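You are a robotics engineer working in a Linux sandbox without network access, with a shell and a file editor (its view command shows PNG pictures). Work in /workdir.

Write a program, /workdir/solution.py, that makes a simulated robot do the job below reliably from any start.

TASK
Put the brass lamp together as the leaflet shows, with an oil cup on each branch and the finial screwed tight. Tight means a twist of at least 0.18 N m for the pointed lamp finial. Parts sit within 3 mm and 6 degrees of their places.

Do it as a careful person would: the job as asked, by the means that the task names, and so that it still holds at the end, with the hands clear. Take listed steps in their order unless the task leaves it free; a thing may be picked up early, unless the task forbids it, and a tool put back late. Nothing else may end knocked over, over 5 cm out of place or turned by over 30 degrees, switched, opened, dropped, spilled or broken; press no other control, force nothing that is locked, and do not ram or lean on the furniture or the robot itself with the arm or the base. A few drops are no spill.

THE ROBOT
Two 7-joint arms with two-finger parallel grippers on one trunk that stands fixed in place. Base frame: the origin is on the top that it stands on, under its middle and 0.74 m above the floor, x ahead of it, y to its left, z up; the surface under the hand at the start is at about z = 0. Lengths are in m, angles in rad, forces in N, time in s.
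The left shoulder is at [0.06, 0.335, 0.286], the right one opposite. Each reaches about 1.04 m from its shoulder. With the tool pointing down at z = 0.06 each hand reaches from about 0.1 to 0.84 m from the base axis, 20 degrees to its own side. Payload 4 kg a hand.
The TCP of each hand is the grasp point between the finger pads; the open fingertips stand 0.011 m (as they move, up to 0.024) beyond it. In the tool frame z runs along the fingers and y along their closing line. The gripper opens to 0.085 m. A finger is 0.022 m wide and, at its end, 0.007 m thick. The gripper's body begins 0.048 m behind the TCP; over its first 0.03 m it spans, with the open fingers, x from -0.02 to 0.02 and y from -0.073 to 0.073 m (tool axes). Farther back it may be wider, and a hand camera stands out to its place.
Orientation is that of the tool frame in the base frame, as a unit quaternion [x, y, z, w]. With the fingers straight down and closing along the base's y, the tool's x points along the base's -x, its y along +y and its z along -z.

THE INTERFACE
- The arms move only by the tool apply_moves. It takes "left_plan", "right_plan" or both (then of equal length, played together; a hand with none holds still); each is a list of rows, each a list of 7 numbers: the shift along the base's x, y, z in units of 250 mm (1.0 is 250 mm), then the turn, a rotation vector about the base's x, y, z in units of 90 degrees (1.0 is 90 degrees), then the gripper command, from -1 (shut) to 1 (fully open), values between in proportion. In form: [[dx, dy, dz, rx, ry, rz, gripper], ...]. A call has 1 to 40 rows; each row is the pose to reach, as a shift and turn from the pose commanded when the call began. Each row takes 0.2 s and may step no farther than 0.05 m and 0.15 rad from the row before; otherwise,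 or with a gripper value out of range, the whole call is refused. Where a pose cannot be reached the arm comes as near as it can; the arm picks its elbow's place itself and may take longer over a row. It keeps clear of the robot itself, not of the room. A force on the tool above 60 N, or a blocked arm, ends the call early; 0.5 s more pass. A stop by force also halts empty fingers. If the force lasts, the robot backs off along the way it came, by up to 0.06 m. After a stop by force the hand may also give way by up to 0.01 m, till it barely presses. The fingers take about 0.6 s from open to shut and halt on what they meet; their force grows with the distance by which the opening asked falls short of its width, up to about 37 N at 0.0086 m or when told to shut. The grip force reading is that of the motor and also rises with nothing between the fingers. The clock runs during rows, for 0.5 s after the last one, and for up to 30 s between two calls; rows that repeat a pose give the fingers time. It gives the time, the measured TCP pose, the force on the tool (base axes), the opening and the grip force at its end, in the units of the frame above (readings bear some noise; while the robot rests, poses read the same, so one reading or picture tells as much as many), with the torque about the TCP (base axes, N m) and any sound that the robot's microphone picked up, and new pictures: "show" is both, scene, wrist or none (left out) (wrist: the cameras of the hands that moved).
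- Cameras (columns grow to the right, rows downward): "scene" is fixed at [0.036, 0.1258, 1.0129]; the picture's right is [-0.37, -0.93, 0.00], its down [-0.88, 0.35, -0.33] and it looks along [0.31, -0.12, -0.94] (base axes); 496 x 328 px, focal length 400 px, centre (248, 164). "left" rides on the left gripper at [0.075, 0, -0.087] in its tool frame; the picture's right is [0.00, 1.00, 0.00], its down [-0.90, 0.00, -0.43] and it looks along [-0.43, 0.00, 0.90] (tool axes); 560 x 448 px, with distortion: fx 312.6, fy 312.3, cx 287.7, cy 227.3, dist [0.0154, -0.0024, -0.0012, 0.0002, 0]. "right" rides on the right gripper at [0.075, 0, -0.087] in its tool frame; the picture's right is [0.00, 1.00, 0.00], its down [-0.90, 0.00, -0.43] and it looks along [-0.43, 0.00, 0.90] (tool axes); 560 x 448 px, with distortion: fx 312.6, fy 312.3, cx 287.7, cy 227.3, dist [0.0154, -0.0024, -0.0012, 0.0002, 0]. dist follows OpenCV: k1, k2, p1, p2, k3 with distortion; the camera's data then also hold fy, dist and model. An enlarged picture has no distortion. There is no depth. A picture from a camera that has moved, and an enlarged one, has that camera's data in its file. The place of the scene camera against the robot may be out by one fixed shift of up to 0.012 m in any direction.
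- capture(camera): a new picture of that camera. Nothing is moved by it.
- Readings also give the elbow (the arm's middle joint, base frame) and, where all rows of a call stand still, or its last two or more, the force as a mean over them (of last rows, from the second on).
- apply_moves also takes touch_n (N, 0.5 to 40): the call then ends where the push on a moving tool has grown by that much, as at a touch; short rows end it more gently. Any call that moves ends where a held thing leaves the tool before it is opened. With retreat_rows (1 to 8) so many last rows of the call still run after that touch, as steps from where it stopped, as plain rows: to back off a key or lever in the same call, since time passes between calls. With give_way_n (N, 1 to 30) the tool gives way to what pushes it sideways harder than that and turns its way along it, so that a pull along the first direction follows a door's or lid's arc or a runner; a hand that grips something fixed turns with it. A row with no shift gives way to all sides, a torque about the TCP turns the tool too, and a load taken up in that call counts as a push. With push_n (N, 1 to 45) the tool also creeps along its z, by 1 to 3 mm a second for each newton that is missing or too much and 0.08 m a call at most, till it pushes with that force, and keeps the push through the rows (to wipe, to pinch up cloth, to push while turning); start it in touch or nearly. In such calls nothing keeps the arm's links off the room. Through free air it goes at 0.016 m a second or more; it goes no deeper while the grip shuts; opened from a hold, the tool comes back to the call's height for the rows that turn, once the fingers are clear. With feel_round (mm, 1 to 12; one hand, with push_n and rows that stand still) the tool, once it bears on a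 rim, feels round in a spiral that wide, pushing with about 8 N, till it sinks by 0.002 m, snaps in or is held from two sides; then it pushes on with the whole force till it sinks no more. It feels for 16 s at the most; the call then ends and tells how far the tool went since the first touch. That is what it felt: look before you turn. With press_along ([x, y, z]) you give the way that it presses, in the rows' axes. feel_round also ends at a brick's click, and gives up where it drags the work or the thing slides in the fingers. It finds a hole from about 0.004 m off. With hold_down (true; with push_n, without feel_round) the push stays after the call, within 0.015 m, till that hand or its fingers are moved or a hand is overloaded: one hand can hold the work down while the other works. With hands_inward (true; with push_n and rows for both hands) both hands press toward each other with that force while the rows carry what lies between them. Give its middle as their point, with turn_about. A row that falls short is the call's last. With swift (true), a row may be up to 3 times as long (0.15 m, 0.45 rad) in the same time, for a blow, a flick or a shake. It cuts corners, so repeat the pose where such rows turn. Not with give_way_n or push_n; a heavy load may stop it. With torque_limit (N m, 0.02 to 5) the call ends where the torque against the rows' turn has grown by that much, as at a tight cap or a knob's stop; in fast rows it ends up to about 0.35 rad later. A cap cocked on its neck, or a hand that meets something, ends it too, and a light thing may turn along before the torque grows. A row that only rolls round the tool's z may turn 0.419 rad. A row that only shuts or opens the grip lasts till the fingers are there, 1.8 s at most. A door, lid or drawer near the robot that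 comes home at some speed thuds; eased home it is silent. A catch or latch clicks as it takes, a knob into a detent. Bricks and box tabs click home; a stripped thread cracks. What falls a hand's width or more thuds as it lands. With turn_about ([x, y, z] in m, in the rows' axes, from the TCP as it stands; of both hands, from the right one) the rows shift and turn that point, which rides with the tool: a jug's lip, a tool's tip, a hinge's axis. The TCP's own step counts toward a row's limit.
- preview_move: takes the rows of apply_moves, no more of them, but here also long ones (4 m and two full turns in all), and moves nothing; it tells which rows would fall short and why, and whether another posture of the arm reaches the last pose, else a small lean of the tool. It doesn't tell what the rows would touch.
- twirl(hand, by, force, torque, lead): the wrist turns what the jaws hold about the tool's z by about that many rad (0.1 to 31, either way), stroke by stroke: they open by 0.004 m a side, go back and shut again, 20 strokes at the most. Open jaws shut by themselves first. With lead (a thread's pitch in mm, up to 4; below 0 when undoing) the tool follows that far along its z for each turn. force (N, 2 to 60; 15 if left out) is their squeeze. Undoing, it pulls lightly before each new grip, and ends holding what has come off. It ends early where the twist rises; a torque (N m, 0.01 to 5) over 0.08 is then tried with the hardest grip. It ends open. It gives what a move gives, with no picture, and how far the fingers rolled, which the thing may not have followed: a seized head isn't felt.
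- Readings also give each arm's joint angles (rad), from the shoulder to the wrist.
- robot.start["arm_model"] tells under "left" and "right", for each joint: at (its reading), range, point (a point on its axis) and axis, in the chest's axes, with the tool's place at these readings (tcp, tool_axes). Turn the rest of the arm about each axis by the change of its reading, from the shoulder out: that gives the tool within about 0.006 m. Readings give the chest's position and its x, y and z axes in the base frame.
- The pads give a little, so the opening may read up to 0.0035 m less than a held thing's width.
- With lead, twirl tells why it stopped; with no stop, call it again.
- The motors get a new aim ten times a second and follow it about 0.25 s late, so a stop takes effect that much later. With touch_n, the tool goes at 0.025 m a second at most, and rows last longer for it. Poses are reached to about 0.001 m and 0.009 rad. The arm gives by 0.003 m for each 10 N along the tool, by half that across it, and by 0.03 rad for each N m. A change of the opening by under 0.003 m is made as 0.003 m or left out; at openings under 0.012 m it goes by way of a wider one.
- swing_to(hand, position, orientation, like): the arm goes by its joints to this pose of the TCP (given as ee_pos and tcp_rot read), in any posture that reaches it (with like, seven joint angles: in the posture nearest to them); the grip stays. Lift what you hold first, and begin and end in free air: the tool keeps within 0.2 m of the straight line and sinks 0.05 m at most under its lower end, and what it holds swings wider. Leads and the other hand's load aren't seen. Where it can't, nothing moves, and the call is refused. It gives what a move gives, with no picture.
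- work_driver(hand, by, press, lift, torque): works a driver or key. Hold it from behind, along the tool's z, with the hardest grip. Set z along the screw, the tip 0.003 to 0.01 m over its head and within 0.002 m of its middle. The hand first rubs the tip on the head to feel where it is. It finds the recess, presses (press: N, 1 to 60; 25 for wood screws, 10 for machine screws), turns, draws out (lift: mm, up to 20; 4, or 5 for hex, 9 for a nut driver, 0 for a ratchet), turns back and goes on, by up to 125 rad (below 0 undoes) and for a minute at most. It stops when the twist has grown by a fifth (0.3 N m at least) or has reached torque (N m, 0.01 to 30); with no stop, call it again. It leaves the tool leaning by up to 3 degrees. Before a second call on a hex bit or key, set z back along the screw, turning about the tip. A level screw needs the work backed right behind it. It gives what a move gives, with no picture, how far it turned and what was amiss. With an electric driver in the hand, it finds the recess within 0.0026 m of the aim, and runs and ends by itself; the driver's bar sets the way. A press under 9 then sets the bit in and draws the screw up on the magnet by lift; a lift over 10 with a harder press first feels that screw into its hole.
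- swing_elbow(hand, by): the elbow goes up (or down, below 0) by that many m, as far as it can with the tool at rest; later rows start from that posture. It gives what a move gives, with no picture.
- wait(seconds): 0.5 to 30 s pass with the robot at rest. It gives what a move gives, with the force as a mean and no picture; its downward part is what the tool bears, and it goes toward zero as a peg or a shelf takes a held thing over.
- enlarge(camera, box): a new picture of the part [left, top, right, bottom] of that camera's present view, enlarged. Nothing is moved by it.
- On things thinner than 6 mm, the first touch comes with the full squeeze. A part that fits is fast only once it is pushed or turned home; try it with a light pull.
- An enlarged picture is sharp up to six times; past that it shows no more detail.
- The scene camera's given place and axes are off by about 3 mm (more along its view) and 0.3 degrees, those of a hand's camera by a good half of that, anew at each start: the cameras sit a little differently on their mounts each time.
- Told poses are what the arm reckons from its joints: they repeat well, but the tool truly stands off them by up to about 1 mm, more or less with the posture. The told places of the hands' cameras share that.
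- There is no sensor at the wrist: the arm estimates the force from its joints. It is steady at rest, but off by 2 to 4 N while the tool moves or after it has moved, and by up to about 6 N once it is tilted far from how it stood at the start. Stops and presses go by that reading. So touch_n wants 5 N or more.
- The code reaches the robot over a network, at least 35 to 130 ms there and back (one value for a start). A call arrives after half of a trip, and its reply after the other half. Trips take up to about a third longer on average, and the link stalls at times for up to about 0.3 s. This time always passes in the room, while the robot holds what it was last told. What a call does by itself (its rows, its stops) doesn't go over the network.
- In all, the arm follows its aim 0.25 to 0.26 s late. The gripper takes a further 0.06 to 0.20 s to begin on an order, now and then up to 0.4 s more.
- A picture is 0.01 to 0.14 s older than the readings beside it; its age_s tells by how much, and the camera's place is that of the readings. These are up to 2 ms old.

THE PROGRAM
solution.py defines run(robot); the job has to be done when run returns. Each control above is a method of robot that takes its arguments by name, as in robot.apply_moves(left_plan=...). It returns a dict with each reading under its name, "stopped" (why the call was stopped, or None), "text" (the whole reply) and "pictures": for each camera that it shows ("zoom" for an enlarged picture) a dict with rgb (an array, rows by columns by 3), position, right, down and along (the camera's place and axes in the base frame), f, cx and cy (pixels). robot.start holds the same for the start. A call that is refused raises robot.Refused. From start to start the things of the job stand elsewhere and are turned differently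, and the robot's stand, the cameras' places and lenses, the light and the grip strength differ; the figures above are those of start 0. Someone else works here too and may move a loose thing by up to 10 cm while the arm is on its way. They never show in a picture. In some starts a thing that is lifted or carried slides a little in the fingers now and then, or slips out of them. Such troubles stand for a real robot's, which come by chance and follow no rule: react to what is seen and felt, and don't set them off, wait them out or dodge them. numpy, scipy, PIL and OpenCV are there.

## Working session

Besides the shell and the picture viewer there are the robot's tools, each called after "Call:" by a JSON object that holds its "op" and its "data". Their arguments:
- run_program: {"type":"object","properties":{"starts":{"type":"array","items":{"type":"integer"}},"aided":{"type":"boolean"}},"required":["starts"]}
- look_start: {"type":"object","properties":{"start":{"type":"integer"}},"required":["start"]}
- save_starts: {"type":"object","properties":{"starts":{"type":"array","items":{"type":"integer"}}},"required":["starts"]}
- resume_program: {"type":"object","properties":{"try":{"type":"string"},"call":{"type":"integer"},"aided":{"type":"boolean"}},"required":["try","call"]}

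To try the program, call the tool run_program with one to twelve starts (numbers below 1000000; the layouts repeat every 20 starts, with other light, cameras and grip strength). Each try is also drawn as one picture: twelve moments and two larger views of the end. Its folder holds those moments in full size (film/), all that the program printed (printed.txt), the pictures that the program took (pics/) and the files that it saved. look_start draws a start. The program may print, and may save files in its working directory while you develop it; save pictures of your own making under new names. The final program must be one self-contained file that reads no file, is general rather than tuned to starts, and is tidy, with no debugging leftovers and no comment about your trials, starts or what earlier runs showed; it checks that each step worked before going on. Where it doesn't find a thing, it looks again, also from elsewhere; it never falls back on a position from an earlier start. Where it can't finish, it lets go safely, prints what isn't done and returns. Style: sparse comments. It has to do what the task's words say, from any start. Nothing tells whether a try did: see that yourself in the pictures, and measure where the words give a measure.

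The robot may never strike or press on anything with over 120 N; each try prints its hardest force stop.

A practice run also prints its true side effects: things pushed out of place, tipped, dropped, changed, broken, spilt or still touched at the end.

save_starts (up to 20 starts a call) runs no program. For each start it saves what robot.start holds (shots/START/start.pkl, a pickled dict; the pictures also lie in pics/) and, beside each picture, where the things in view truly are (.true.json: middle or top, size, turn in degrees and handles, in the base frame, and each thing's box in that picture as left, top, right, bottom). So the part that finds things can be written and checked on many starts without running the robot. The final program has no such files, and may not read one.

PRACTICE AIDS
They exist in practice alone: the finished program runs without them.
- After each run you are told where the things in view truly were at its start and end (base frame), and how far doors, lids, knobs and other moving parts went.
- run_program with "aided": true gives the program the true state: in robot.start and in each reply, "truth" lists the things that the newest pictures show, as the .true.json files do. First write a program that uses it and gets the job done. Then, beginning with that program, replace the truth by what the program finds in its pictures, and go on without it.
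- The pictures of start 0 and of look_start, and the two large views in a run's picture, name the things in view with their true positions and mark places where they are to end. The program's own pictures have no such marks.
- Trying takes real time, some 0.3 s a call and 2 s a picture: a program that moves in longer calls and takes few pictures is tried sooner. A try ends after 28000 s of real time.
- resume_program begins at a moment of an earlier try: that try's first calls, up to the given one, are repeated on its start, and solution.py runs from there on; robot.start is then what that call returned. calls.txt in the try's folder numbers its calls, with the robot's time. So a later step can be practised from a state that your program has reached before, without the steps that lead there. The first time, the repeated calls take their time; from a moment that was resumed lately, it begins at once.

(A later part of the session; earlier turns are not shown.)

View /workdir/tmp/a.png

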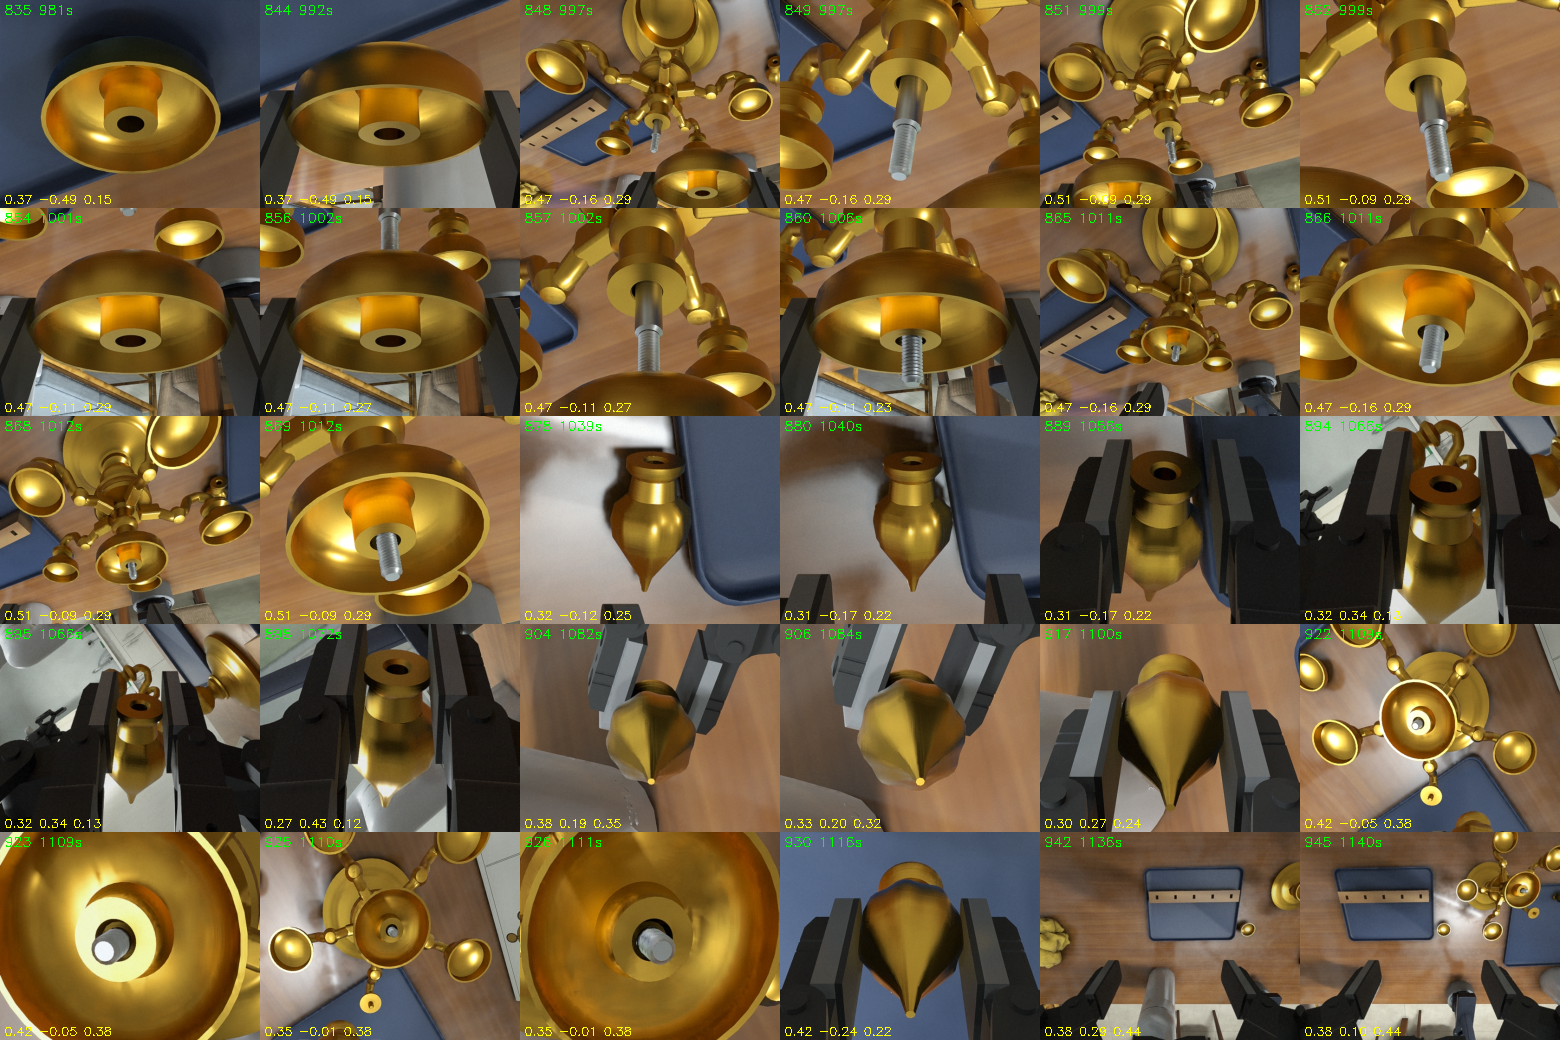

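```bash
cd /workdir; cat src/a_geom.py src/b_parts.py src/d_arm.py
```

```text
"""Assembles the brass lamp: thick stem, hub, five branches, five cups, slim stem, bowl, finial."""
import collections
import contextlib
import functools
import itertools

import cv2
import numpy as np
from scipy import ndimage
from scipy.spatial import cKDTree
from scipy.spatial.transform import Rotation

MM = 1e-3
DEG = np.pi / 180
HANDS = ("left", "right")
OTHER = {"left": "right", "right": "left"}
X, Y, Z = np.eye(3)
DICE = np.random.default_rng(0)


def log(*a): pass
def trace(*a): pass
def dump(*a): pass


class Setback(Exception):
    """A step did not work; the caller may try it again."""


def combinations(*values):
    return np.array(list(itertools.product(*values)))


def likeliest(results):
    """The best of these (result, score)."""
    return max(results, key=lambda result: result[1])


# ---------------------------------------------------------------- poses (4 x 4, stackable)

def shift(x=0.0, y=0.0, z=0.0):
    T = np.eye(4)
    T[:3, 3] = x, y, z
    return T


def turn(vector):
    vector = np.asarray(vector, float)
    T = np.tile(np.eye(4), vector.shape[:-1] + (1, 1))
    T[..., :3, :3] = Rotation.from_rotvec(vector.reshape(-1, 3)).as_matrix().reshape(T.shape[:-2] + (3, 3))
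    return T


def spin(axis, angle):
    return turn(np.multiply.outer(angle, axis))


def inverse(T):
    return np.linalg.inv(T)


def carry(T, points):
    return points @ np.swapaxes(T[..., :3, :3], -1, -2) + (T[:3, 3] if T.ndim == 2 else T[..., None, :3, 3])


def moved(T, offset):
    T = T.copy()
    T[..., :3, 3] += offset
    return T


def nudged(T, step):
    """T shifted by step[:3] and turned about its origin by step[3:], both in its own axes."""
    return T @ shift(*step[:3]) @ turn(step[3:])


def difference(A, B):
    D = inverse(A) @ B
    return np.r_[D[:3, 3], Rotation.from_matrix(D[:3, :3]).as_rotvec()]


def apart(A, B):
    """Distance and angle between two poses."""
    return np.linalg.norm(difference(A, B).reshape(2, 3), axis=1)


def unit(v):
    return v / np.maximum(np.linalg.norm(v, axis=-1, keepdims=True), 1e-12)


def lean(T):
    return np.arccos(np.clip(T[..., 2, 2], -1, 1))


def heading(T):
    return np.arctan2(T[1, 0] - T[0, 1], T[0, 0] + T[1, 1])


def upright(T):
    return shift(*T[:3, 3]) @ spin(Z, heading(T))


def pointing(yaw, tilt):
    """Tool pointing down; its camera looks toward yaw, and the fingers lean that way by tilt."""
    return spin(Z, yaw) @ spin(Y, np.pi - np.asarray(tilt))


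# ---------------------------------------------------------------- shapes (sizes in mm)

def loft(rings):
    """Closed mesh through rings of equally many points, which run anticlockwise."""
    rings = np.array(rings, float)
    count, n = rings.shape[:2]
    a = (np.arange(count - 1)[:, None] * n + np.arange(n)).ravel()
    b = a // n * n + (a + 1) % n
    return rings.reshape(-1, 3), np.r_[np.c_[a, b, b + n], np.c_[a, b + n, a + n]]


def lathe(profile, n=36, at=(0, 0, 0), axis=Z):
    angle = np.arange(n) * 2 * np.pi / n
    points, faces = loft([np.c_[r * np.cos(angle), r * np.sin(angle), np.full(n, z)] for r, z in profile])
    return Rotation.align_vectors([axis], [Z])[0].apply(points) + at, faces


def prism(levels, at=(0, 0, 0), closed=True):
    """Rectangular levels (half x, half y, z), from below."""
    if closed:
        levels = [(0, 0, levels[0][2]), *levels, (0, 0, levels[-1][2])]
    points, faces = loft([[(x, y, z), (-x, y, z), (-x, -y, z), (x, -y, z)] for x, y, z in levels])
    return points + at, faces


def box(x0, x1, y0, y1, z0, z1):
    half = (x1 - x0) / 2, (y1 - y0) / 2
    return prism([(*half, z0), (*half, z1)], at=((x0 + x1) / 2, (y0 + y1) / 2, 0))


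def rounded(half_a, half_b, radius):
    """Outline of a rectangle with round corners, anticlockwise."""
    angle = np.linspace(0, np.pi / 2, 5)
    line = np.c_[half_a - radius + radius * np.cos(angle), half_b - radius + radius * np.sin(angle)]
    line = np.r_[line, line[::-1] * [-1, 1]]
    return np.r_[line, -line]


def tube(path, radius):
    pieces = []
    for (x0, z0), (x1, z1) in zip(path, path[1:]):
        along = np.array([x1 - x0, 0, z1 - z0])
        length = np.linalg.norm(along)
        arc = [(radius * np.cos(a), radius * np.sin(a)) for a in np.radians([0, 23, 46, 68, 90])]
        profile = [(r, -z) for r, z in arc[::-1]] + [(r, length + z) for r, z in arc]
        pieces.append(lathe(profile, 14, (x0, 0, z0), along / length))
    return pieces


class Shape:
    """A union of meshes, with the edges that can show in a picture and points on its surface."""

    def __init__(self, *pieces, spacing=2.5):
        points, faces, base = [], [], 0
        for p, f in pieces:
            p, index = np.unique(np.round(p, 4) + 0.0, axis=0, return_inverse=True)
            points.append(p)
            faces.append(index.ravel()[f] + base)
            base += len(p)
        self.points, faces = np.vstack(points) * MM, np.vstack(faces)
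        a, b, c = self.points[faces.T]
        normals = np.cross(b - a, c - a)
        area = np.linalg.norm(normals, axis=1) / 2
        keep = area > 1e-12
        self.faces, self.normals, area = faces[keep], unit(normals[keep]), area[keep]
        pairs = np.sort(self.faces[:, [0, 1, 1, 2, 2, 0]].reshape(-1, 2), axis=1)
        order = np.lexsort(pairs.T)
        twin = (pairs[order[1:]] == pairs[order[:-1]]).all(1)
        edges, sides = pairs[order[:-1][twin]], np.c_[order[:-1][twin], order[1:][twin]] // 3
        bend = (self.normals[sides[:, 0]] * self.normals[sides[:, 1]]).sum(1)
        real = bend < 0.99999
        self.edges, self.sides, self.sharp = edges[real], sides[real], bend[real] < np.cos(43 * DEG)
        rng = np.random.default_rng(0)
        count = int(8 * area.sum() / (spacing * MM) ** 2)
        corners = self.points[self.faces[rng.choice(len(area), count, p=area / area.sum())]]
        cloud = np.r_[self.points, np.einsum("nk,nkd->nd", rng.dirichlet([1, 1, 1], len(corners)), corners)]
        self.cloud = cloud[np.unique(np.round(cloud / (spacing * MM)), axis=0, return_index=True)[1]]
        self.middle = (self.points.min(0) + self.points.max(0)) / 2
        self.radius = np.linalg.norm(self.points - self.middle, axis=1).max()

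    def facing(self, eye):
        return ((eye - self.points[self.faces[:, 0]]) * self.normals).sum(1) > 0

    def landmarks(self, count):
        chosen, far = [], np.linalg.norm(self.cloud - self.middle, axis=1)
        for _ in range(count):
            chosen.append(self.cloud[far.argmax()])
            far = np.minimum(far, np.linalg.norm(self.cloud - chosen[-1], axis=1))
        return np.array(chosen)


class Thing:
    def __init__(self, name, pose):
        self.name, self.shape, self.pose = name, SHAPES[name], pose

    def __iter__(self):
        return iter((self.shape, self.pose))

    def cloud(self):
        return carry(self.pose, self.shape.cloud)

    def middle(self):
        return carry(self.pose, self.shape.middle)


def joined(things, frame):
    """One shape for all these things, in that frame."""
    pieces = [(carry(inverse(frame) @ pose, shape.points) / MM, shape.faces) for shape, pose in things]
    return Shape(*pieces, spacing=20)




# ---------------------------------------------------------------- the parts

def mirrored(half, height):
    """Closed profile of a bored part whose upper half mirrors the lower."""
    return half + [(r, height - z) for r, z in half[::-1]] + half[:1]


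def hub_pieces():
    pieces = [lathe(mirrored([(4.5, 1), (5.5, 0), (27.1, 0), (29, 3), (29, 6), (27.5, 8.5)], 20), 40)]
    for k in range(5):
        points, faces = prism([(5.3, 3.3, 14), (5.3, 3.3, 20.05), (5.35, 3.35, 20.05)], (SLOT / MM, 0, 0), False)
        pieces.append((carry(spin(Z, k * 72 * DEG), points), faces[:, ::-1]))
    return pieces


def tray(half_x, half_y):
    ring = [(rounded(half_x - inset, half_y - inset, 17 - inset) * size, z) for inset, size, z in
            [(0, 0, 0), (0, 1, 0), (0, 1, 14), (4, 1, 14), (7, 1, 4), (0, 0, 4)]]
    return loft([np.c_[line, np.full(len(line), z)] for line, z in ring])


SLOT = 18.8 * MM                       # radius of the hub's slots
DISC = np.array([66, 0, 11.5]) * MM    # a branch's cup seat, from the top of its tab
SAG = shift(8 * MM) @ spin(Y, 1.5 * DEG) @ shift(-8 * MM)   # a branch droops in its slot
ROD_TOP = 194.5 * MM
THREAD = 6 * MM                        # how far the finial is screwed down
TRAY_FLOOR = 4 * MM

SHAPES = {
    "foot": Shape(lathe([(0, 0), (64, 0), (64, 8), (58, 12), (42, 17), (30, 25), (15.6, 31), (18, 34), (18, 36),
                         (0, 36)], 48),
                  lathe([(0, 36), (4, 36), (4, 177.3), (3, 178.3), (3, 193), (2, 194.5), (0, 194.5)], 16), spacing=4),
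    "thick stem": Shape(lathe(mirrored([(4.8, 0), (16.05, 0), (16.05, 4), (10, 9), (10, 13), (17, 19.2),
                                        (19.8, 26)], 56))),
    "hub": Shape(*hub_pieces()),
    "branch": Shape(prism([(3.8, 1.9, -19.6), (5, 3, -17.4), (5, 3, 0)]),
                    prism([(8.9, 4.1, 0), (9.5, 4.7, 0.6), (9.5, 4.7, 12.6), (8.9, 4.1, 13.2)], (4.8, 0, 0)),
                    *tube([(12.8, 7.8), (23.6, 15.5), (36.6, 11.8), (44.7, -4), (56.5, -9.2), (64.8, -3.9), (66, 3)],
                          4.6),
                    lathe([(0, 8), (5, 8), (8, 14.5), (5, 21), (0, 21)], 20, (30, 0, 0)),
                    lathe([(0, 4.3), (5.6, 4.3), (12, 8.5), (12, 11.5), (3, 11.5), (3, 18.3), (1.6, 21), (0, 21)], 24,
                          (66, 0, 0)), spacing=2),
    "cup": Shape(lathe([(0, 10), (3.4, 10), (3.4, 1), (4.6, 0), (11.2, 0), (11.2, 2), (7.4, 5), (7.4, 9), (15, 13),
                        (19.5, 18.5), (20.58, 28), (18.93, 28), (17.5, 19), (11, 15), (0, 14)], 32)),
    "slim stem": Shape(lathe(mirrored([(4.8, 0), (12.07, 0), (12.07, 4), (9, 7), (9, 19), (12.2, 22.5),
                                       (12.4, 24.9)], 50))),
    "bowl": Shape(lathe([(4.5, 1), (5.5, 0), (14, 0), (22.5, 3.6), (28, 11), (29.6, 20), (27.9, 20), (26.5, 12),
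                         (20.7, 6), (11, 4), (9, 8), (9, 20), (4.5, 20), (4.5, 1)], 40)),
    "finial": Shape(lathe([(0, 10), (3, 10), (3, 1), (4, 0), (10.4, 0), (10.4, 3), (7.7, 6), (8.6, 13.4),
                           (13.7, 18.6), (14.6, 25), (13.8, 30.5), (2.5, 47.7), (0.9, 54), (0, 54)], 24)),
    "parts tray": Shape(tray(130, 145), spacing=3),
    "branch tray": Shape(tray(105, 135), box(16, 46.5, -122, 122, 4, 34), spacing=3),
}
LYING = {"thick stem": 82, "hub": 90, "cup": 66, "slim stem": 90, "bowl": 53, "finial": 82}   # tilt on its side



# ---------------------------------------------------------------- the arms

SHOULDER = {"left": np.array([0.06, 0.335, 0.286]), "right": np.array([0.06, -0.335, 0.286])}
SENSE = {"left": np.array([-1, 1, 1, 1, 1, 1, 1]), "right": np.array([1, 1, -1, 1, -1, 1, -1])}
UPPER, FORE, WRIST = 0.4208, 0.3143, 0.3095
LIMIT = np.array([3.054, 2.199, 3.054, 2.531, 3.054, 2.042, 3.054])
PARKED = np.array([-1.1, 0.2, 0, 1.4, 0, 1.54, 0])
SWIVELS = np.linspace(-1.0, 1.0, 11)
LENS = shift(0.075, 0, -0.0875) @ spin(Y, -25.5 * DEG) @ spin(Z, np.pi / 2)
WIDEST = 0.085
POSTS = np.array([[x, y, z] for x, y, top in [(0, 0, 1), *SHOULDER.values()]
                  for z in np.arange(0.02, top + 0.03, 0.03)])


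def zyz(M):
    return np.stack([np.arctan2(M[..., 1, 2], M[..., 0, 2]), np.arccos(np.clip(M[..., 2, 2], -1, 1)),
                     np.arctan2(M[..., 2, 1], -M[..., 2, 0])], -1)


def flipped(angles):
    """The other three angles that give the same turn."""
    return (angles * [1, -1, 1] + [0, np.pi, 0]) % (2 * np.pi) - np.pi


def postures(hand, tools):
    """Joint angles [..., posture, joint] for each swivel of the elbow."""
    axes = tools[..., None, :3, :3]
    reach = tools[..., None, :3, 3] - WRIST * axes[..., 2] - SHOULDER[hand]
    far = np.linalg.norm(reach, axis=-1, keepdims=True)
    u = reach / far
    up = unit(Z - u * u[..., 2:])
    out = up * np.cos(SWIVELS)[:, None] + np.cross(u, up) * np.sin(SWIVELS)[:, None]
    rise = np.arccos(np.clip((far ** 2 + UPPER ** 2 - FORE ** 2) / (2 * far * UPPER), -1, 1))
    bend = np.arccos(np.clip((far ** 2 - UPPER ** 2 - FORE ** 2) / (2 * UPPER * FORE), -1, 1))
    z, y = u * np.cos(rise) + out * np.sin(rise), np.cross(out, u)
    upper = np.stack([np.cross(y, z), y, z], -1)
    wrist = zyz(np.swapaxes(upper @ spin(Y, bend[..., 0])[..., :3, :3], -1, -2) @ (axes * [-1, -1, 1]))
    shoulder = zyz(upper)
    twisted = np.abs(shoulder[..., ::2]).sum(-1, keepdims=True) > np.pi
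    shoulder = np.where(twisted, flipped(shoulder), shoulder)
    return np.concatenate([shoulder, np.broadcast_to(bend, twisted.shape), wrist], -1) * SENSE[hand]


def skeleton(hand, q):
    """Elbow, wrist and tool pose at these joint angles."""
    t = q * SENSE[hand]
    elbow = shift(*SHOULDER[hand]) @ spin(Z, t[..., 0]) @ spin(Y, t[..., 1]) @ spin(Z, t[..., 2]) @ shift(z=UPPER)
    wrist = elbow @ spin(Y, t[..., 3]) @ shift(z=FORE)
    tool = wrist @ spin(Z, t[..., 4]) @ spin(Y, t[..., 5]) @ spin(Z, t[..., 6] + np.pi) @ shift(z=WRIST)
    return elbow[..., :3, 3], wrist[..., :3, 3], tool


def strain(q):
    """Cost of a posture: it grows near joint limits, singular bends and the trunk, and is infinite beyond."""
    room = np.concatenate([LIMIT - np.abs(q), 1.8 - q[..., :1], q[..., 3:4] - 0.35, q[..., 5:6] - 0.12], -1)
    cost = (np.maximum(1 - room / 0.4, 0) ** 2).sum(-1) + 0.3 * np.maximum(q[..., 1] - 1.2, 0)
    cost += 0.08 * (q[..., 0] ** 2 + q[..., 2] ** 2) + 0.02 * q[..., 4] ** 2
    return np.where(room.min(-1) > 0.06, cost, np.inf)


def path_postures(hand, paths):
    """For tool paths [..., step, 4, 4]: joint angles [..., step, posture, joint] and cost [..., posture]."""
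    q = postures(hand, paths)
    cost = strain(q).max(-2) + 0.25 * np.abs(SWIVELS)
    jump = np.abs(np.diff(q, axis=-3)).max(-3, initial=0)
    return q, np.where(jump[..., 3:].max(-1) < 1.2, cost + 0.3 * jump[..., :3].max(-1), np.inf)


def arm_balls(hand, q):
    """Centres of balls of about 5 cm radius that fill the arm, from the shoulder to the gripper."""
    elbow, wrist, tool = skeleton(hand, q)
    joints = [np.broadcast_to(SHOULDER[hand], elbow.shape), elbow, wrist, carry(tool, -0.17 * Z[None])[..., 0, :]]
    return np.stack([a + (b - a) * s for a, b, n in zip(joints, joints[1:], (9, 7, 4))
                     for s in np.arange(1, n + 1) / n], -2)


def fingertip(gap):
    """How far the fingertips stand beyond the TCP."""
    return np.sqrt(0.05715 ** 2 - (gap / 2 - 0.0053) ** 2) - 0.0327


def gripper_boxes(gap):
    """Boxes (x0, x1, y0, y1, z0, z1) in the tool frame; the first four are the fingers."""
    g, tip = gap / 2 / MM, fingertip(gap) / MM
    sided = [(11, g, g + 6.5, tip - 38, tip), (8.5, g + 6, g + 12.5, tip - 45, tip - 6.5),
             (15, g, g + 32, tip - 56, tip - 39), (20, 0.4 * g, 50 + 0.6 * g, -50, tip - 56)]
    boxes = [(-x, x, *sorted((s * y0, s * y1)), z0, z1) for x, y0, y1, z0, z1 in sided for s in (1, -1)]
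    return MM * np.array(boxes + [(-20, 20, -63 - g / 4, 63 + g / 4, -97, -48), (-38, 38, -38, 38, -150, -96),
                                  (-56, -30, -17, 17, -120, -80), (36, 101, -17, 17, -126, -82),
                                  (-45, 82, -50, 50, -180, -142)])


@functools.lru_cache(maxsize=200)
def gripper_shape(gap):
    return Shape(*(box(*b) for b in gripper_boxes(gap)[:9] / MM), spacing=50)


def pad_shape(gap):
    """The finger pads of the open gripper, in the axes of its camera."""
    line = np.array([(x, z if z > 0 else -26.6) for x, z in rounded(11, 10.85, 4.8)[[*range(10), 10, 19]]])
    pieces = []
    for side, layer in itertools.product((1, -1), ((0, 1.55), (1.55, 6.58))):
        near, far = sorted(side * (gap / 2 / MM + y) for y in layer)
        points, faces = loft([np.c_[line[:, 0] * size, np.full(len(line), y), line[:, 1] * size]
                              for size, y in ((0, far), (1, far), (1, near), (0, near))])
        pieces.append((carry(inverse(LENS), points * MM) / MM, faces))
    return Shape(*pieces)


@functools.lru_cache(maxsize=200)
def gripper_cloud(gap, spacing):
    clouds = []
    for b in gripper_boxes(gap):
        ticks = [np.linspace(a, c, int((c - a) / spacing) + 2) for a, c in b.reshape(3, 2)]
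        grid = np.stack(np.meshgrid(*ticks), -1).reshape(-1, 3)
        clouds.append(grid[((grid == b[::2]) | (grid == b[1::2])).any(1)])
    return np.vstack(clouds)


def gripper_room(tools, gap, cloud):
    """The gripper's least distance from the cloud over these tool poses, up to 15 mm."""
    solid = gripper_boxes(gap)
    corners = np.array([[0, 0, 0, 0, 0, -2.5], [2.5, -2.5, 0, 0, 0, 0]]) * MM
    solid = np.r_[solid[:2] + corners[0], solid[:2] + corners[1], solid[2:]]
    low, high, room = solid[:, ::2], solid[:, 1::2], 0.015
    for back in inverse(np.reshape(tools, (-1, 4, 4))):
        local = carry(back, cloud)
        local = local[((local > low.min(0) - room) & (local < high.max(0) + room)).all(1)]
        for a, b in zip(low, high):
            out = np.maximum(a - local, local - b)
            out = out[out.max(1, initial=-1) < room]
            room = (np.linalg.norm(np.maximum(out, 0), axis=1) + np.minimum(out.max(1), 0)).min(initial=room)
        if room < 0:
            break
    return room


def gripper_height(tools, gap):
    """Height of the gripper's lowest point, with the fingertips' round corners."""
    solid = gripper_boxes(gap)
    solid[:2] += np.array([1, -1, 0, 0, 0, -1]) * 0.004
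    low = carry(tools, (solid[:, ::2] + solid[:, 1::2]) / 2)[..., 2]
    low -= np.abs(tools[..., 2, :3]) @ (solid[:, 1::2] - solid[:, ::2]).T / 2
    low[..., :2] -= 0.004 * np.hypot(tools[..., 2, 0], tools[..., 2, 2])[..., None]
    return low.min(-1)


def between(A, B, share):
    """Poses on the straight way from A to B."""
    step = np.multiply.outer(share, difference(A, B))
    T = A @ turn(step[..., 3:])
    return moved(T, step[..., :3] @ A[:3, :3].T)


class Robot:
    """The robot's controls in terms of tool poses."""

    def __init__(self, link):
        self.link, self.reading = link, link.start
        self.opening = {h: min(self.gap(h), WIDEST) for h in HANDS}
        self.mount = {h: LENS for h in HANDS}
        self.lens = link.start["pictures"]
        self.aim = {h: self.tool(h) for h in HANDS}   # best guess of the pose last commanded

    def tool(self, hand):
        T = shift(*self.reading[hand + "_ee_pos"])
        T[:3, :3] = Rotation.from_quat(self.reading[hand + "_tcp_rot"]).as_matrix()
        return T

    def joints(self, hand):
        return np.array(self.reading[hand + "_joint angles"])

    def gap(self, hand):
        return self.reading[hand + "_finger_gap"]

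    def force(self, hand):
        return np.array(self.reading[hand + "_ft_force"])

    def call(self, control, **arguments):
        try:
            self.reading = getattr(self.link, control)(**arguments)
        except self.link.Refused as refusal:
            raise Setback(f"{control} was refused: {refusal}") from None
        if "hand" in arguments:
            self.aim[arguments["hand"]] = self.tool(arguments["hand"])
        return self.reading["stopped"] and self.reading["stopped"].split(";")[0].split(": ")[-1]

    def move(self, hand, *goals, opening=None, stride=0.04, rest=0, **options):
        """Goes straight through the goals. Returns why the call was stopped, or None."""
        if opening is not None:
            self.opening[hand] = min(opening, WIDEST)
        last, poses = self.aim[hand], []
        for goal in goals or [last]:
            step = difference(last, goal)
            count = int(max(np.linalg.norm(step[:3]) / stride, np.linalg.norm(step[3:]) / 0.13)) + 1
            poses += list(between(last, goal, np.arange(1, count + 1) / count))
            last = goal
        poses += [last] * rest
        while poses:
            start, batch, poses = self.aim[hand], poses[:20], poses[20:]
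            rows = [[*((T[:3, 3] - start[:3, 3]) / 0.25),
                     *(Rotation.from_matrix(T[:3, :3] @ start[:3, :3].T).as_rotvec() / (np.pi / 2)),
                     2 * self.opening[hand] / WIDEST - 1] for T in batch]
            stopped = self.call("apply_moves", **{hand + "_plan": np.array(rows).tolist()}, **options)
            astray = stopped or apart(batch[-1], self.tool(hand))[0] > 0.004
            self.aim[hand] = between(batch[-1], self.tool(hand), 1.0 if astray else 0.5 * bool(goals))
            if stopped:
                return stopped
        return None

    def go(self, hand, *goals, **options):
        stopped = self.move(hand, *goals, **options)
        trace("miss", difference(goals[-1], self.tool(hand)) * [1e3, 1e3, 1e3, 57, 57, 57])
        if stopped or (apart(self.tool(hand), goals[-1]) > (0.004, 0.04)).any():
            raise Setback(f"the {hand} hand fell short of its goal" + f" ({stopped})" * bool(stopped))

    def hit(self, hand, goal):
        """Goes to the goal as exactly as the arm can."""
        for _ in range(4):
            self.go(hand, goal, rest=1)
            if apart(self.tool(hand), goal)[0] < 0.4 * MM:
                break

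    def grip(self, hand, opening):
        self.move(hand, opening=opening, rest=2)
        return self.gap(hand)

    def swing(self, hand, q):
        """Goes to these joint angles in pieces short enough to stay on the straight way there."""
        start = self.joints(hand)
        way = np.linspace(start, q, int(np.abs(q - start).max() / 0.8) + 2)
        for before, piece in zip(way, way[1:]):
            poses = skeleton(hand, np.linspace(before, piece, 5)[1:])[2]
            try:
                stopped = self.call("swing_to", hand=hand, position=poses[-1, :3, 3].tolist(), like=piece.tolist(),
                                    orientation=Rotation.from_matrix(poses[-1, :3, :3]).as_quat().tolist())
            except Setback:
                stopped = self.go(hand, *poses, stride=0.025)
            if stopped:
                raise Setback(f"the {hand} arm was stopped on its way ({stopped})")

    def enlarge(self, hand, frame=None):
        frame = (0, 0, *self.lens[hand]["rgb"].shape[1::-1]) if frame is None else frame
        picture = self.link.enlarge(camera=hand, box=[int(v) for v in frame])["pictures"]["zoom"]
        near = [h for h in HANDS if np.linalg.norm(self.tool(h)[:3, 3] - self.tool(hand)[:3, 3]) < 0.45]
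        own, other = (arm_balls(h, self.joints(h)) for h in (hand, OTHER[hand]))
        return View(picture, self.tool(hand) @ self.mount[hand],
                    [(gripper_shape(round(self.gap(h), 4)), self.tool(h)) for h in near], np.r_[POSTS, own[:-4], other])

    def look(self, hand, points, margin=0.008):
        """An enlarged picture of the points."""
        p, lens = carry(inverse(self.tool(hand) @ self.mount[hand]), points), self.lens[hand]
        size = np.array(lens["rgb"].shape[1::-1])
        pixels = p[:, :2] / np.maximum(p[:, 2:], 0.01) * lens["f"] + [lens["cx"], lens["cy"]]
        pad = margin * lens["f"] / max(p[:, 2].mean(), 0.05)
        low, high = np.clip([pixels.min(0) - pad, pixels.max(0) + pad], 0, size)
        half = size / 2 * np.clip(((high - low) / size).max(), 1 / 6, 1)
        centre = np.clip((low + high) / 2, half, size - half)
        return self.enlarge(hand, [*(centre - half), *(centre + half)])

    def calibrate(self, hand):
        """Finds how the camera sits on its mount from the edges of its own open finger pads."""
        corners = np.array([[11, 42, 11], [-11, 42, 11], [11, 49, -27], [-11, 42, -15]]) * MM
        views = [self.look(hand, carry(self.tool(hand), corners * [1, side, 1]), 0.004) for side in (1, -1)]
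        for view in views:
            view.camera, view.hiding, view.balls = np.eye(4), [], []
        pads, stages = pad_shape(self.gap(hand)), [("colour", reach) for reach in (3, 2, 1.2, 0.8, 0.5, 0.3)]
        pose, score = likeliest(fit(views, pads, np.eye(4), spread([1.5, 1.5, 3], 0.2, 0.2), stages,
                                    start=shift(*offset), drift=0)
                                for offset in MM * combinations([-1.5, 1.5], [-1.5, 1.5], [-3, 0, 3]))
        log("calibrate", hand, score, difference(np.eye(4), inverse(pose)) * 1000)
        if score < 0.45:
            raise Setback(f"the {hand} camera does not see its fingers")
        self.mount[hand] = LENS @ inverse(pose)
```

```bash
cd /workdir; cat src/f_plan.py src/g_bench.py
```

```text
# ---------------------------------------------------------------- grasps and ways

LEVERS = np.array([1, 1.2, 0.8, 1, 0.6, 0.6, 0.2])   # how far each joint moves the hand, roughly
LOWEST = np.where([0, 0, 0, 1, 0, 1, 0], 0.3, 0.1 - LIMIT)

Grasp = collections.namedtuple("Grasp", "tool width cost fits")
Plan = collections.namedtuple("Plan", "cost hand path joints opening choice")


def pinches(name, point, closing, width, depths, cost, fits=(), asides=(0,)):
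    """Grasps across `point` from all round the closing line. Those whose lean is within `fits` can fit the part."""
    grasps, own = [], SHAPES[name].cloud
    for sign in (1, -1) if name == "branch" else (1,):
        y = sign * unit(np.array(closing, float))
        z = unit(-Z + y * y[2]) if abs(y[2]) < 0.5 else Y
        base = shift(*np.array(point) * MM)
        base[:3, :3] = np.c_[np.cross(y, z), y, z]
        for angle, depth, aside in itertools.product(range(-180, 180, 10), depths, asides):
            tool = base @ spin(Y, angle * DEG) @ shift(aside * MM, 0, depth * MM - fingertip(width * MM))
            if gripper_room(tool, (width + 3) * MM, own) > 0:
                grasps.append(Grasp(tool, width * MM, cost + 0.1 * (depths[0] - depth),
                                    bool(fits) and fits[0] <= angle * sign <= fits[1]))
    return grasps


@functools.lru_cache(maxsize=None)
def grasps_for(name):
    table = {
        "thick stem": [((0, 0, 54), Y, 32, [10], 0, (-50, 50)), ((0, 0, 28), Y, 39.6, [10], 0.5, (-60, 60))],
        "hub": [((0, 0, 15.5), Y, 58, [7, 5], 0, (-50, 50)), ((0, 0, 10), Y, 58, [7], 0.5)],
        "branch": [((6, 0, 7), Y, 9.4, [4.5, 3], 0, (-30, 30)), ((0, 0, -9.5), X, 10, [5, 2], 0.3, (), (-5.5, 5.5)),
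                   ((0, 0, -9.5), X, 10, [0.7], 1.3, (), (-4, 4)),
                   *(((66, 0, 17.3), X, 6, [depth], cost, (), (-6.2, 6.2))
                     for depth, cost in ((4.8, 1), (3.3, 1.8), (1.8, 6))),
                   ((61.5, 0, 3.5), (0.26, 0, 1), 35.5, [8, 5], 2)],
        "cup": [((0, 0, 26), Y, 41, [10], 0, (-50, 50)), ((0, 0, 1), Y, 22.4, [6], 0.5),
                ((0, 0, 22), Y, 40.8, [4.3], 0.8)],
        "slim stem": [((0, 0, 48), Y, 24, [10], 0, (-50, 50)), ((0, 0, 25), Y, 24.4, [8], 0.2, (-60, 60))],
        "bowl": [((0, 0, 19), Y, 59.2, [8], 0, (-50, 50)), ((0, 0, 16), Y, 18, [6], 0.6, (-10, 10)),
                 ((0, 0, 14), Y, 58.5, [4.3], 0.8)],
        "finial": [((0, 0, 25), Y, 28.5, [9, 6], 0, (0, 0)), ((0, 0, 25), Y, 28.5, [3.5], 1.5),
                   ((0, 0, 5), Y, 21, [7], 0.3)],
    }
    return [grasp for entry in table[name] for grasp in pinches(name, *entry)]


def rough_grasps(thing):
    """Any pinches from above in which the pads meet the part about face to face."""
    grasps, cloud, points = [], thing.cloud(), carry(thing.pose, thing.shape.landmarks(40))
    for yaw, tilt, point in itertools.product(range(0, 180, 15), (0, 30, -30), points):
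        tips = moved(pointing(yaw * DEG, tilt * DEG), point)
        local = carry(inverse(tips), cloud)
        for depth, span in itertools.product((0, 0.004), (0.014, 0.04)):
            x, y, z = local[(np.abs(local[:, :2]) < (0.011, span)).all(1) & (local[:, 2] < depth)].T
            inner = (np.abs(x) < 0.008) & (z < depth - 0.003)
            sides = [np.c_[x, z][inner & (side * y > (side * y).max(initial=-1) - MM)] for side in (1, -1)]
            if all(map(len, sides)) and np.ptp(y) > 0.005:
                width, skew = np.ptp(y), cKDTree(sides[0]).query(sides[1])[0].min()
                tool = inverse(thing.pose) @ tips @ shift(0, y.min() + width / 2, depth - fingertip(width))
                cost = 5 * skew / width + 30 * np.linalg.norm(carry(inverse(tool), thing.shape.middle)[:2])
                grasps += [Grasp(tool @ spin(Z, half), width, cost, False) for half in (0, np.pi) if skew < 0.3 * width]
    return grasps


def symmetries(name, step=15):
    return np.eye(4)[None] if name == "branch" else spin(Z, np.arange(0, 360, step) * DEG)


def openings(width):
    return [min(width + spare, WIDEST) for spare in (0.014, 0.007)]


def tilt_cost(tools):
    return 0.4 * (np.pi - lean(tools)) ** 2


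def squeeze(room, least=1 * MM, ample=6 * MM):
    """Cost of having so little room."""
    return np.where(room < least, np.inf, 2 * np.maximum((ample - room) / (ample - least), 0) ** 2)


def level(vectors):
    return unit(vectors * [1, 1, 0])


def pick_paths(tools, straight):
    """Two poses to look from, then the way in: along the fingers if `straight`, else from above."""
    x, y, z = np.moveaxis(tools[..., :3, :3], -1, 0)
    back = -z if straight else unit(Z - y * y[..., 2:])
    side = level(y + 1e-3 * x)
    side = side * np.where(side[..., 1:2] * tools[..., 1:2, 3] > 0, -1, 1)
    high = np.maximum(-0.09 * z, [-1, -1, 0.08])
    offsets = [high + 0.03 * Z + 0.05 * side, high, *(far * back for far in (0.045, 0.025, 0.012, 0.005, 0))]
    return np.stack([moved(tools, offset) for offset in offsets], -3)


def place_paths(tools, rise, ahead=0.05):
    """Two poses from which the camera sees what is below, at that height, then straight down."""
    back = np.maximum(-0.16 * tools[..., 2:3, 0] - 0.05, -ahead) * level(tools[..., :3, 0])
    side = 0.04 * level(tools[..., :3, 1])
    offsets = [rise * Z + back + side, rise * Z + back - side, *(rise * share * Z for share in (1, 0.7, 0.4, 0.15, 0))]
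    return np.stack([moved(tools, offset) for offset in offsets], -3)


def takers(name, tool, width, step, least):
    """(cost, index, grasp) for the fitting grasps that leave room for a gripper which holds the part at `tool`."""
    giver = np.vstack([carry(tool, gripper_cloud(round(gap, 3), 0.007)) for gap in (width, width + 0.01)])
    giver = giver[np.linalg.norm(giver, axis=1) < 0.2]
    found = []
    for (index, grasp), turned in itertools.product(enumerate(grasps_for(name)), symmetries(name, step)):
        taker = turned @ grasp.tool
        if grasp.fits and taker[:3, 2] @ tool[:3, 2] < 0.7:
            ways = [taker, taker @ shift(z=-0.02), moved(taker, 0.02 * tool[:3, 2])]
            cost = grasp.cost + squeeze(gripper_room(ways, openings(grasp.width)[0], giver), least, 12 * MM)
            if np.isfinite(cost):
                found.append((float(cost), index, grasp._replace(tool=taker)))
    return found


@functools.lru_cache(maxsize=None)
def takers_after(name, index):
    return takers(name, *grasps_for(name)[index][:2], 45, 3.5 * MM)


class Space:
    """What one arm has to keep clear of: a cloud, the ground, the wall at x = depth and balls of the robot itself."""

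    def __init__(self, hand, cloud, ground, depth, balls=POSTS):
        self.hand, self.cloud, self.ground, self.depth, self.balls = hand, cloud, ground, depth, balls
        self.tree, self.robot = cKDTree(cloud), cKDTree(balls)

    def beside(self, q, gripper):
        """This space with the other arm in it, at joint angles q and with these points on its gripper."""
        return Space(self.hand, np.r_[self.cloud, gripper], self.ground, self.depth,
                     np.r_[self.balls, arm_balls(OTHER[self.hand], q)])

    def room(self, points, enough):
        """The least room round these points. Unseen things may lean on the wall or lie far to the side."""
        x, y, z = np.moveaxis(points, -1, 0)
        return np.min([z - self.ground, self.depth - x - 0.7 * np.maximum(HEADROOM - z, 0),
                       np.maximum(ASIDE - np.abs(y), z - HEADROOM),
                       self.tree.query(points, distance_upper_bound=enough)[0],
                       self.robot.query(points, distance_upper_bound=enough + LIMB)[0] - LIMB], axis=(0, -1))

    def arm_room(self, q):
        return self.room(arm_balls(self.hand, q)[..., 3:, :], 0.06 + LIMB) - LIMB

    def hand_room(self, tools, points):
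        return self.room(carry(tools, points), 0.05)

    def choose(self, paths, costs, widths, near=None, limit=np.inf, own=None):
        """The cheapest of the tool paths [option, step] that the arm can follow, or None.

        `widths` lists the openings that each option allows; `own(option)` gives points on the part itself.
        """
        best = None
        if not len(paths):
            return None
        q, table = path_postures(self.hand, paths[:, sorted({*range(min(3, paths.shape[1])), paths.shape[1] - 1})])
        table = table + np.reshape(costs, (-1, 1))
        if near is not None:
            table = table + 0.1 * np.abs(q[:, 0] - near).max(-1)
        for i in np.argsort(table.min(1)):
            if not table[i].min() < limit:
                break
            cloud = self.cloud[self.tree.query_ball_point(paths[i, -1, :3, 3], 0.25)]
            for more, opening in enumerate(widths[i]):
                extra = 0.3 * more + squeeze(gripper_room(paths[i, ::-1], opening, cloud))
                if table[i].min() + extra >= limit or gripper_height(paths[i], opening).min() < self.ground:
                    continue
                if own:
                    extra = extra + 0.3 * squeeze(gripper_room(paths[i, 3:], opening, own(i)), 0, 2.5 * MM)
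                posts = carry(paths[i], gripper_cloud(round(opening, 3), 0.02))
                extra = extra + squeeze(self.robot.query(posts, distance_upper_bound=0.1)[0].min() - LIMB, 0.004, 0.02)
                usable = np.nonzero(table[i] + extra < limit)[0]
                if len(usable):
                    total = table[i, usable] + extra + squeeze(self.arm_room(q[i][:, usable]).min(0), 0.015, 0.05)
                    if total.min() < limit:
                        limit = total.min()
                        best = Plan(limit, self.hand, paths[i], q[i, :, usable[total.argmin()]], opening, i)
                if extra < 0.3:
                    break
        return best

    def route(self, start, goal, points):
        """Joint angles by which the arm gets to the goal with `points` (tool frame) clear all the way."""
        def room(q):
            return np.minimum(self.arm_room(q), self.hand_room(skeleton(self.hand, q)[2], points))

        ends = np.minimum(room(np.array([start, goal])) - 0.004, 0.035)

        def needed(q):
            return np.minimum(0.035, (ends + 0.08 * np.abs(q[:, None] - [start, goal]).max(2)).min(1))

        def clear(a, b):
            q = np.linspace(a, b, int(np.abs(b - a).max() / 0.05) + 2)
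            return all((room(q[k::4]) >= needed(q[k::4])).all() for k in range(min(4, len(q))))

        def nearest(ways, q):
            return ways[np.linalg.norm((np.array([way[-1] for way in ways]) - q) * LEVERS, axis=1).argmin()]

        def shortened(way):
            k = next(k for k in range(len(way) - 1, 0, -1) if k == 1 or clear(way[0], way[k]))
            return [way[k]] + (shortened(way[k:]) if k < len(way) - 1 else [])

        if clear(start, goal):
            return [goal]
        trees = [[start]], [[goal]]
        for k in range(1500):
            target = start + DICE.uniform() * (goal - start) + DICE.normal(0, min(0.3 + k / 400, 1), 7)
            target = np.clip(target, LOWEST, LIMIT - 0.1)
            way = nearest(trees[k % 2], target)
            q = way[-1] + (target - way[-1]) * min(DICE.uniform(0.1, 0.8) / np.abs(target - way[-1]).max(), 1)
            if clear(way[-1], q):
                trees[k % 2].append(way + [q])
                there, back = (nearest(tree, q) for tree in trees)
                if clear(there[-1], back[-1]):
                    return shortened(there + back[::-1])
        raise Setback(f"the {self.hand} arm finds no free way")

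# ---------------------------------------------------------------- the bench: what is where, and getting about

ORDER = ["thick stem", "hub", *["branch"] * 5, *["cup"] * 5, "slim stem", "bowl", "finial"]
SEAT = {"thick stem": 36, "hub": 92, "slim stem": 112, "bowl": 162, "finial": 182}   # mm above the foot's sole
FIRST_DEPTH = 0.66   # how far ahead the hands go before the wall has been seen
SPOTS = {"left": [(0.42, 0.27), (0.42, 0.08), (0.26, 0.08), (0.28, 0.27), (0.26, 0.46), (0.42, 0.46)],
         "right": [(0.42, -0.31), (0.42, -0.1), (0.26, -0.1), (0.28, -0.31), (0.26, -0.52), (0.42, -0.52)]}


class Bench:
    def __init__(self, link):
        self.robot = Robot(link)
        self.trays, self.lamp, self.loose, self.wall = [], [], [], None
        self.held = {}        # hand: (thing, its pose in the tool frame)
        self.failures = []    # (hand, grasp's width, place) of takings that went wrong
        self.stale = True     # whether things may lie elsewhere than known
        self.surveys = 0
        self.setbacks = 0     # since the last step that was done

    def whim(self, count):
        """Random costs, so that a plan that has failed is not simply repeated."""
        return DICE.uniform(0, min(0.5 * self.setbacks, 3), count)

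    def failed_on(self, thing):
        return [(hand, width) for hand, width, place in self.failures if np.linalg.norm(place - thing.middle()) < 0.02]

    def missing(self):
        return list((collections.Counter(ORDER) - collections.Counter(thing.name for thing in self.lamp)).elements())

    def fitted(self, name):
        return [thing for thing in self.lamp if thing.name == name]

    def seats(self, name):
        """Where parts of that kind go: (what carries it, its pose on that)."""
        if name == "branch":
            slots = spin(Z, np.arange(0, 360, 72) * DEG) @ shift(SLOT, 0, 20 * MM)
            return [(hub, slot) for hub in self.fitted("hub") for slot in slots]
        if name == "cup":
            return [(branch, shift(*DISC)) for branch in self.fitted("branch")]
        return [(self.lamp[0], shift(z=SEAT[name] * MM))]

    def free_seats(self, name):
        return [(carrier, offset) for carrier, offset in self.seats(name)
                if all(apart(thing.pose, carrier.pose @ offset)[0] > 0.015 for thing in self.fitted(name))]

    def seat_of(self, thing):
        seats = [carrier.pose @ offset for carrier, offset in self.seats(thing.name)]
        return min(seats, key=lambda seat: apart(seat, thing.pose)[0])

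    def sits(self, thing):
        """Whether the part's pose is that of a seat; the finial may still stand high on its thread."""
        off = inverse(self.seat_of(thing)) @ thing.pose
        off[2, 3] -= np.clip(off[2, 3], 0, THREAD * (thing.name == "finial"))
        return np.linalg.norm(off[:3, 3]) < 0.005 and lean(off) < 6 * DEG

    def admit(self, thing):
        """Counts the part to the lamp, on the nearest seat and with its own play there."""
        seat = self.seat_of(thing)
        play = inverse(seat) @ thing.pose
        keep = {"cup": [1, 1, 0], "finial": [0, 0, 1]}.get(thing.name, [0, 0, 0])
        thing.pose = seat @ shift(*play[:3, 3] * keep) @ spin(Z, heading(play))
        thing.pose = thing.pose @ SAG if thing.name == "branch" else thing.pose
        self.lamp += [thing] * (thing not in self.lamp)

    def near(self, thing):
        return [other for other in self.trays + self.lamp + self.loose if other is not thing
                and np.linalg.norm(other.middle() - thing.middle()) < other.shape.radius + thing.shape.radius + 0.05]

    def off_axis(self, thing):
        return np.linalg.norm((thing.middle() - self.lamp[0].middle())[:2])

    def floor(self, points):
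        height = np.zeros(len(points))
        for shape, pose in self.trays:
            height[(np.abs(carry(inverse(pose), points)) < shape.points.max(0))[:, :2].all(1)] = TRAY_FLOOR
        return height

    def load(self, hand):
        """What the hand holds, at its present pose."""
        thing, inside = self.held[hand]
        thing.pose = self.robot.tool(hand) @ inside
        return thing

    def bulk(self, hand, spacing=0.025, without=None):
        """Points on the gripper and on what it holds, in the tool frame."""
        points = gripper_cloud(round(self.robot.gap(hand), 3), spacing)
        if hand in self.held and self.load(hand) is not without:
            points = np.r_[points, carry(self.held[hand][1], self.load(hand).shape.landmarks(40))]
        return points

    def space(self, hand, without=None, alone=False):
        """The hand's surroundings, with the other arm where it is or, if `alone`, parked."""
        if self.wall is None:
            space = Space(hand, np.zeros((1, 3)), HEADROOM, FIRST_DEPTH)
        else:
            clouds = [self.wall] + [tray.cloud()[tray.cloud()[:, 2] > TRAY_FLOOR + MM] for tray in self.trays]
            clouds += [thing.cloud() for thing in self.lamp + self.loose if thing is not without]
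            space = Space(hand, np.vstack(clouds), 0, max(self.wall[:, 0].max(), FIRST_DEPTH))
        other = OTHER[hand]
        if alone:
            return space.beside(PARKED, np.zeros((0, 3)))
        return space.beside(self.robot.joints(other), carry(self.robot.tool(other), self.bulk(other, 0.007, without)))

    def swing(self, hand, goal):
        for q in self.space(hand).route(self.robot.joints(hand), goal, self.bulk(hand)):
            self.robot.swing(hand, q)

    def travel(self, plan):
        """Brings the hand to the start of a planned path, in the posture planned."""
        self.swing(plan.hand, plan.joints[0])
        self.robot.go(plan.hand, plan.path[0], rest=1)

    def reach(self, hand, tools, costs=0):
        """Brings the hand to one of these poses in free air."""
        space = self.space(hand)
        costs = costs + squeeze(space.hand_room(tools, self.bulk(hand)), 0.01, 0.04) + 0.3 * self.whim(len(tools))
        plan = space.choose(tools[:, None], costs, [[self.robot.gap(hand)]] * len(tools), self.robot.joints(hand))
        if plan is None:
            raise Setback(f"the {hand} hand cannot get there")
        self.travel(plan)

    def park(self, hand):
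        q = self.robot.joints(hand)
        if np.abs(q - PARKED)[:6].max() > 0.25:
            self.swing(hand, np.r_[PARKED[:6], np.clip(q[6], -2.5, 2.5)])

    def overlook(self, hand, x, y):
        """Brings the camera high over this spot, looking down and back toward the robot."""
        yaws, tilts = combinations([180, 160, 200, 135, 225], [-5, -15, 5]).T
        tools = pointing(yaws * DEG, tilts * DEG)
        self.park(OTHER[hand])
        self.reach(hand, moved(tools, [x, y, 0.44] - carry(tools, LENS[None, :3, 3])[:, 0]),
                   np.abs(yaws - 180) / 40 + np.abs(tilts + 5) / 15)

    def look(self, hand, points, margin=0.008, at=None):
        """An enlarged picture of the points. What the hands hold counts as in the way, unless it is looked `at`."""
        view = self.robot.look(hand, points, margin)
        view.hiding += [tuple(self.load(h)) for h in self.held if self.load(h) is not at]
        return view

    def calibrate(self):
        for hand in HANDS:
            self.robot.go(hand, moved(self.robot.tool(hand), (0.36 - self.robot.tool(hand)[2, 3]) * Z), opening=WIDEST)
        for hand in HANDS:
            for attempt in itertools.count():
                try:
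                    self.robot.calibrate(hand)
                    break
                except Setback:
                    if attempt == 3:
                        raise
                    self.overlook(hand, *SPOTS[hand][attempt + 1])

    def survey(self):
        """Finds the trays, the leaflet, the lamp and the parts that are loose; each time from other places."""
        robot, stops = self.robot, []
        offset = 0.04 * np.array([np.sin(2.4 * self.surveys), np.sin(1.3 * self.surveys)])
        self.surveys += 1
        for hand in HANDS:
            robot.grip(hand, WIDEST)
            for spot in SPOTS[hand] + offset:
                with contextlib.suppress(Setback):
                    self.overlook(hand, *spot)
                    stops.append((hand, spot, robot.enlarge(hand)))
        views = [view for _, _, view in stops]
        self.lamp = find_lamp(views, self.lamp or [Thing("foot", np.eye(4))])
        self.trays = find_trays(views)
        earlier, self.loose = self.loose, []
        if self.wall is None:
            self.wall = find_leaflet(views, self.lamp[0].pose[:3, 3], self.surveys < 3)
        else:
            self.inspect()
        clumps = find_clumps(views, self.lamp, self.wall)
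        zooms = [[] for _ in clumps]
        for hand, spot, view in stops[::-1]:
            wanted = [k for k, clump in enumerate(clumps) if view in showing(views, clump.mean(0), 3)]
            with contextlib.suppress(Setback):
                if wanted:
                    self.overlook(hand, *spot)
                for k in wanted:
                    zooms[k].append(robot.look(hand, np.r_[clumps[k] * [1, 1, 0], clumps[k] + 0.02 * Z], 0.02))
        dump("survey", views, clumps, zooms)
        lacking = collections.Counter(self.missing())
        found = self.loose + name_clumps(clumps, zooms, list(lacking), self.trays + self.lamp + self.loose, earlier)
        self.loose = [thing for name in lacking for thing in [t for t in found if t.name == name][:lacking[name]]]
        self.stale = False

    def follow_lamp(self, views, around=()):
        """Brings the lamp's pose up to date from these views."""
        foot = self.lamp[0].pose
        pose, score = fit(views, joined(self.lamp, foot), upright(foot), spread([3, 3, 1], 0.15, 3),
                          [("colour", reach) for reach in (6, 4, 2.5, 1.5, 1)], around)
        log("lamp", score, difference(foot, pose) * [1e3, 1e3, 1e3, 57, 57, 57])
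        dump("lamp", views, [(joined(self.lamp, foot), pose)])
        if score < 0.4:
            self.stale = True
            raise Setback("the lamp is not where it was")
        for thing in self.lamp:
            thing.pose = pose @ inverse(foot) @ thing.pose

    def locate(self, thing, views, sigma, drift=0.003):
        """The pose of a part of the lamp, and the share of its outline that the views bear out."""
        pose, score = fit(views, thing.shape, thing.pose, sigma, NEAR, self.near(thing), drift=drift)
        log("locate", thing.name, score, difference(thing.pose, pose) * [1e3, 1e3, 1e3, 57, 57, 57])
        dump("locate", views, [(thing.shape, pose, self.near(thing))])
        return pose, score

    def inspect(self):
        """Looks round the lamp: gives up parts that have left their seats, and admits parts found on one."""
        foot, views = self.lamp[0].pose, []
        hand = "left" if foot[1, 3] > 0 else "right"
        self.robot.grip(hand, WIDEST)
        for offset in [(0.06, 0.08), (0.1, 0), (0.06, -0.08), (0.02, 0)]:
            self.overlook(hand, *foot[:2, 3] + offset)
            views.append(self.look(hand, carry(foot @ spin(Z, np.arange(8.0)), np.array([[0.11, 0, 0.15]]))[:, 0]))
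        self.follow_lamp(views)
        for thing in self.fitted("cup") + self.fitted("branch"):
            thing.pose, score = self.locate(thing, views, spread(2, 2, 3))
            if score > 0.35 and self.sits(thing):
                self.admit(thing)
            else:
                self.lamp.remove(thing)
                self.loose += [thing] * (score > 0.55)
        for name in self.missing():
            variants = {"hub": spin(Z, np.arange(0, 72, 12) * DEG), "branch": [SAG],
                        "finial": [np.eye(4), shift(z=THREAD)]}
            things = [Thing(name, carrier.pose @ offset @ variant)
                      for carrier, offset in self.free_seats(name) for variant in variants.get(name, [np.eye(4)])]
            pose, score = likeliest(self.locate(thing, views, spread(2, 2, 6)) for thing in things)
            if score < 0.55 or not self.sits(Thing(name, pose)):
                break
            self.admit(Thing(name, pose))
```

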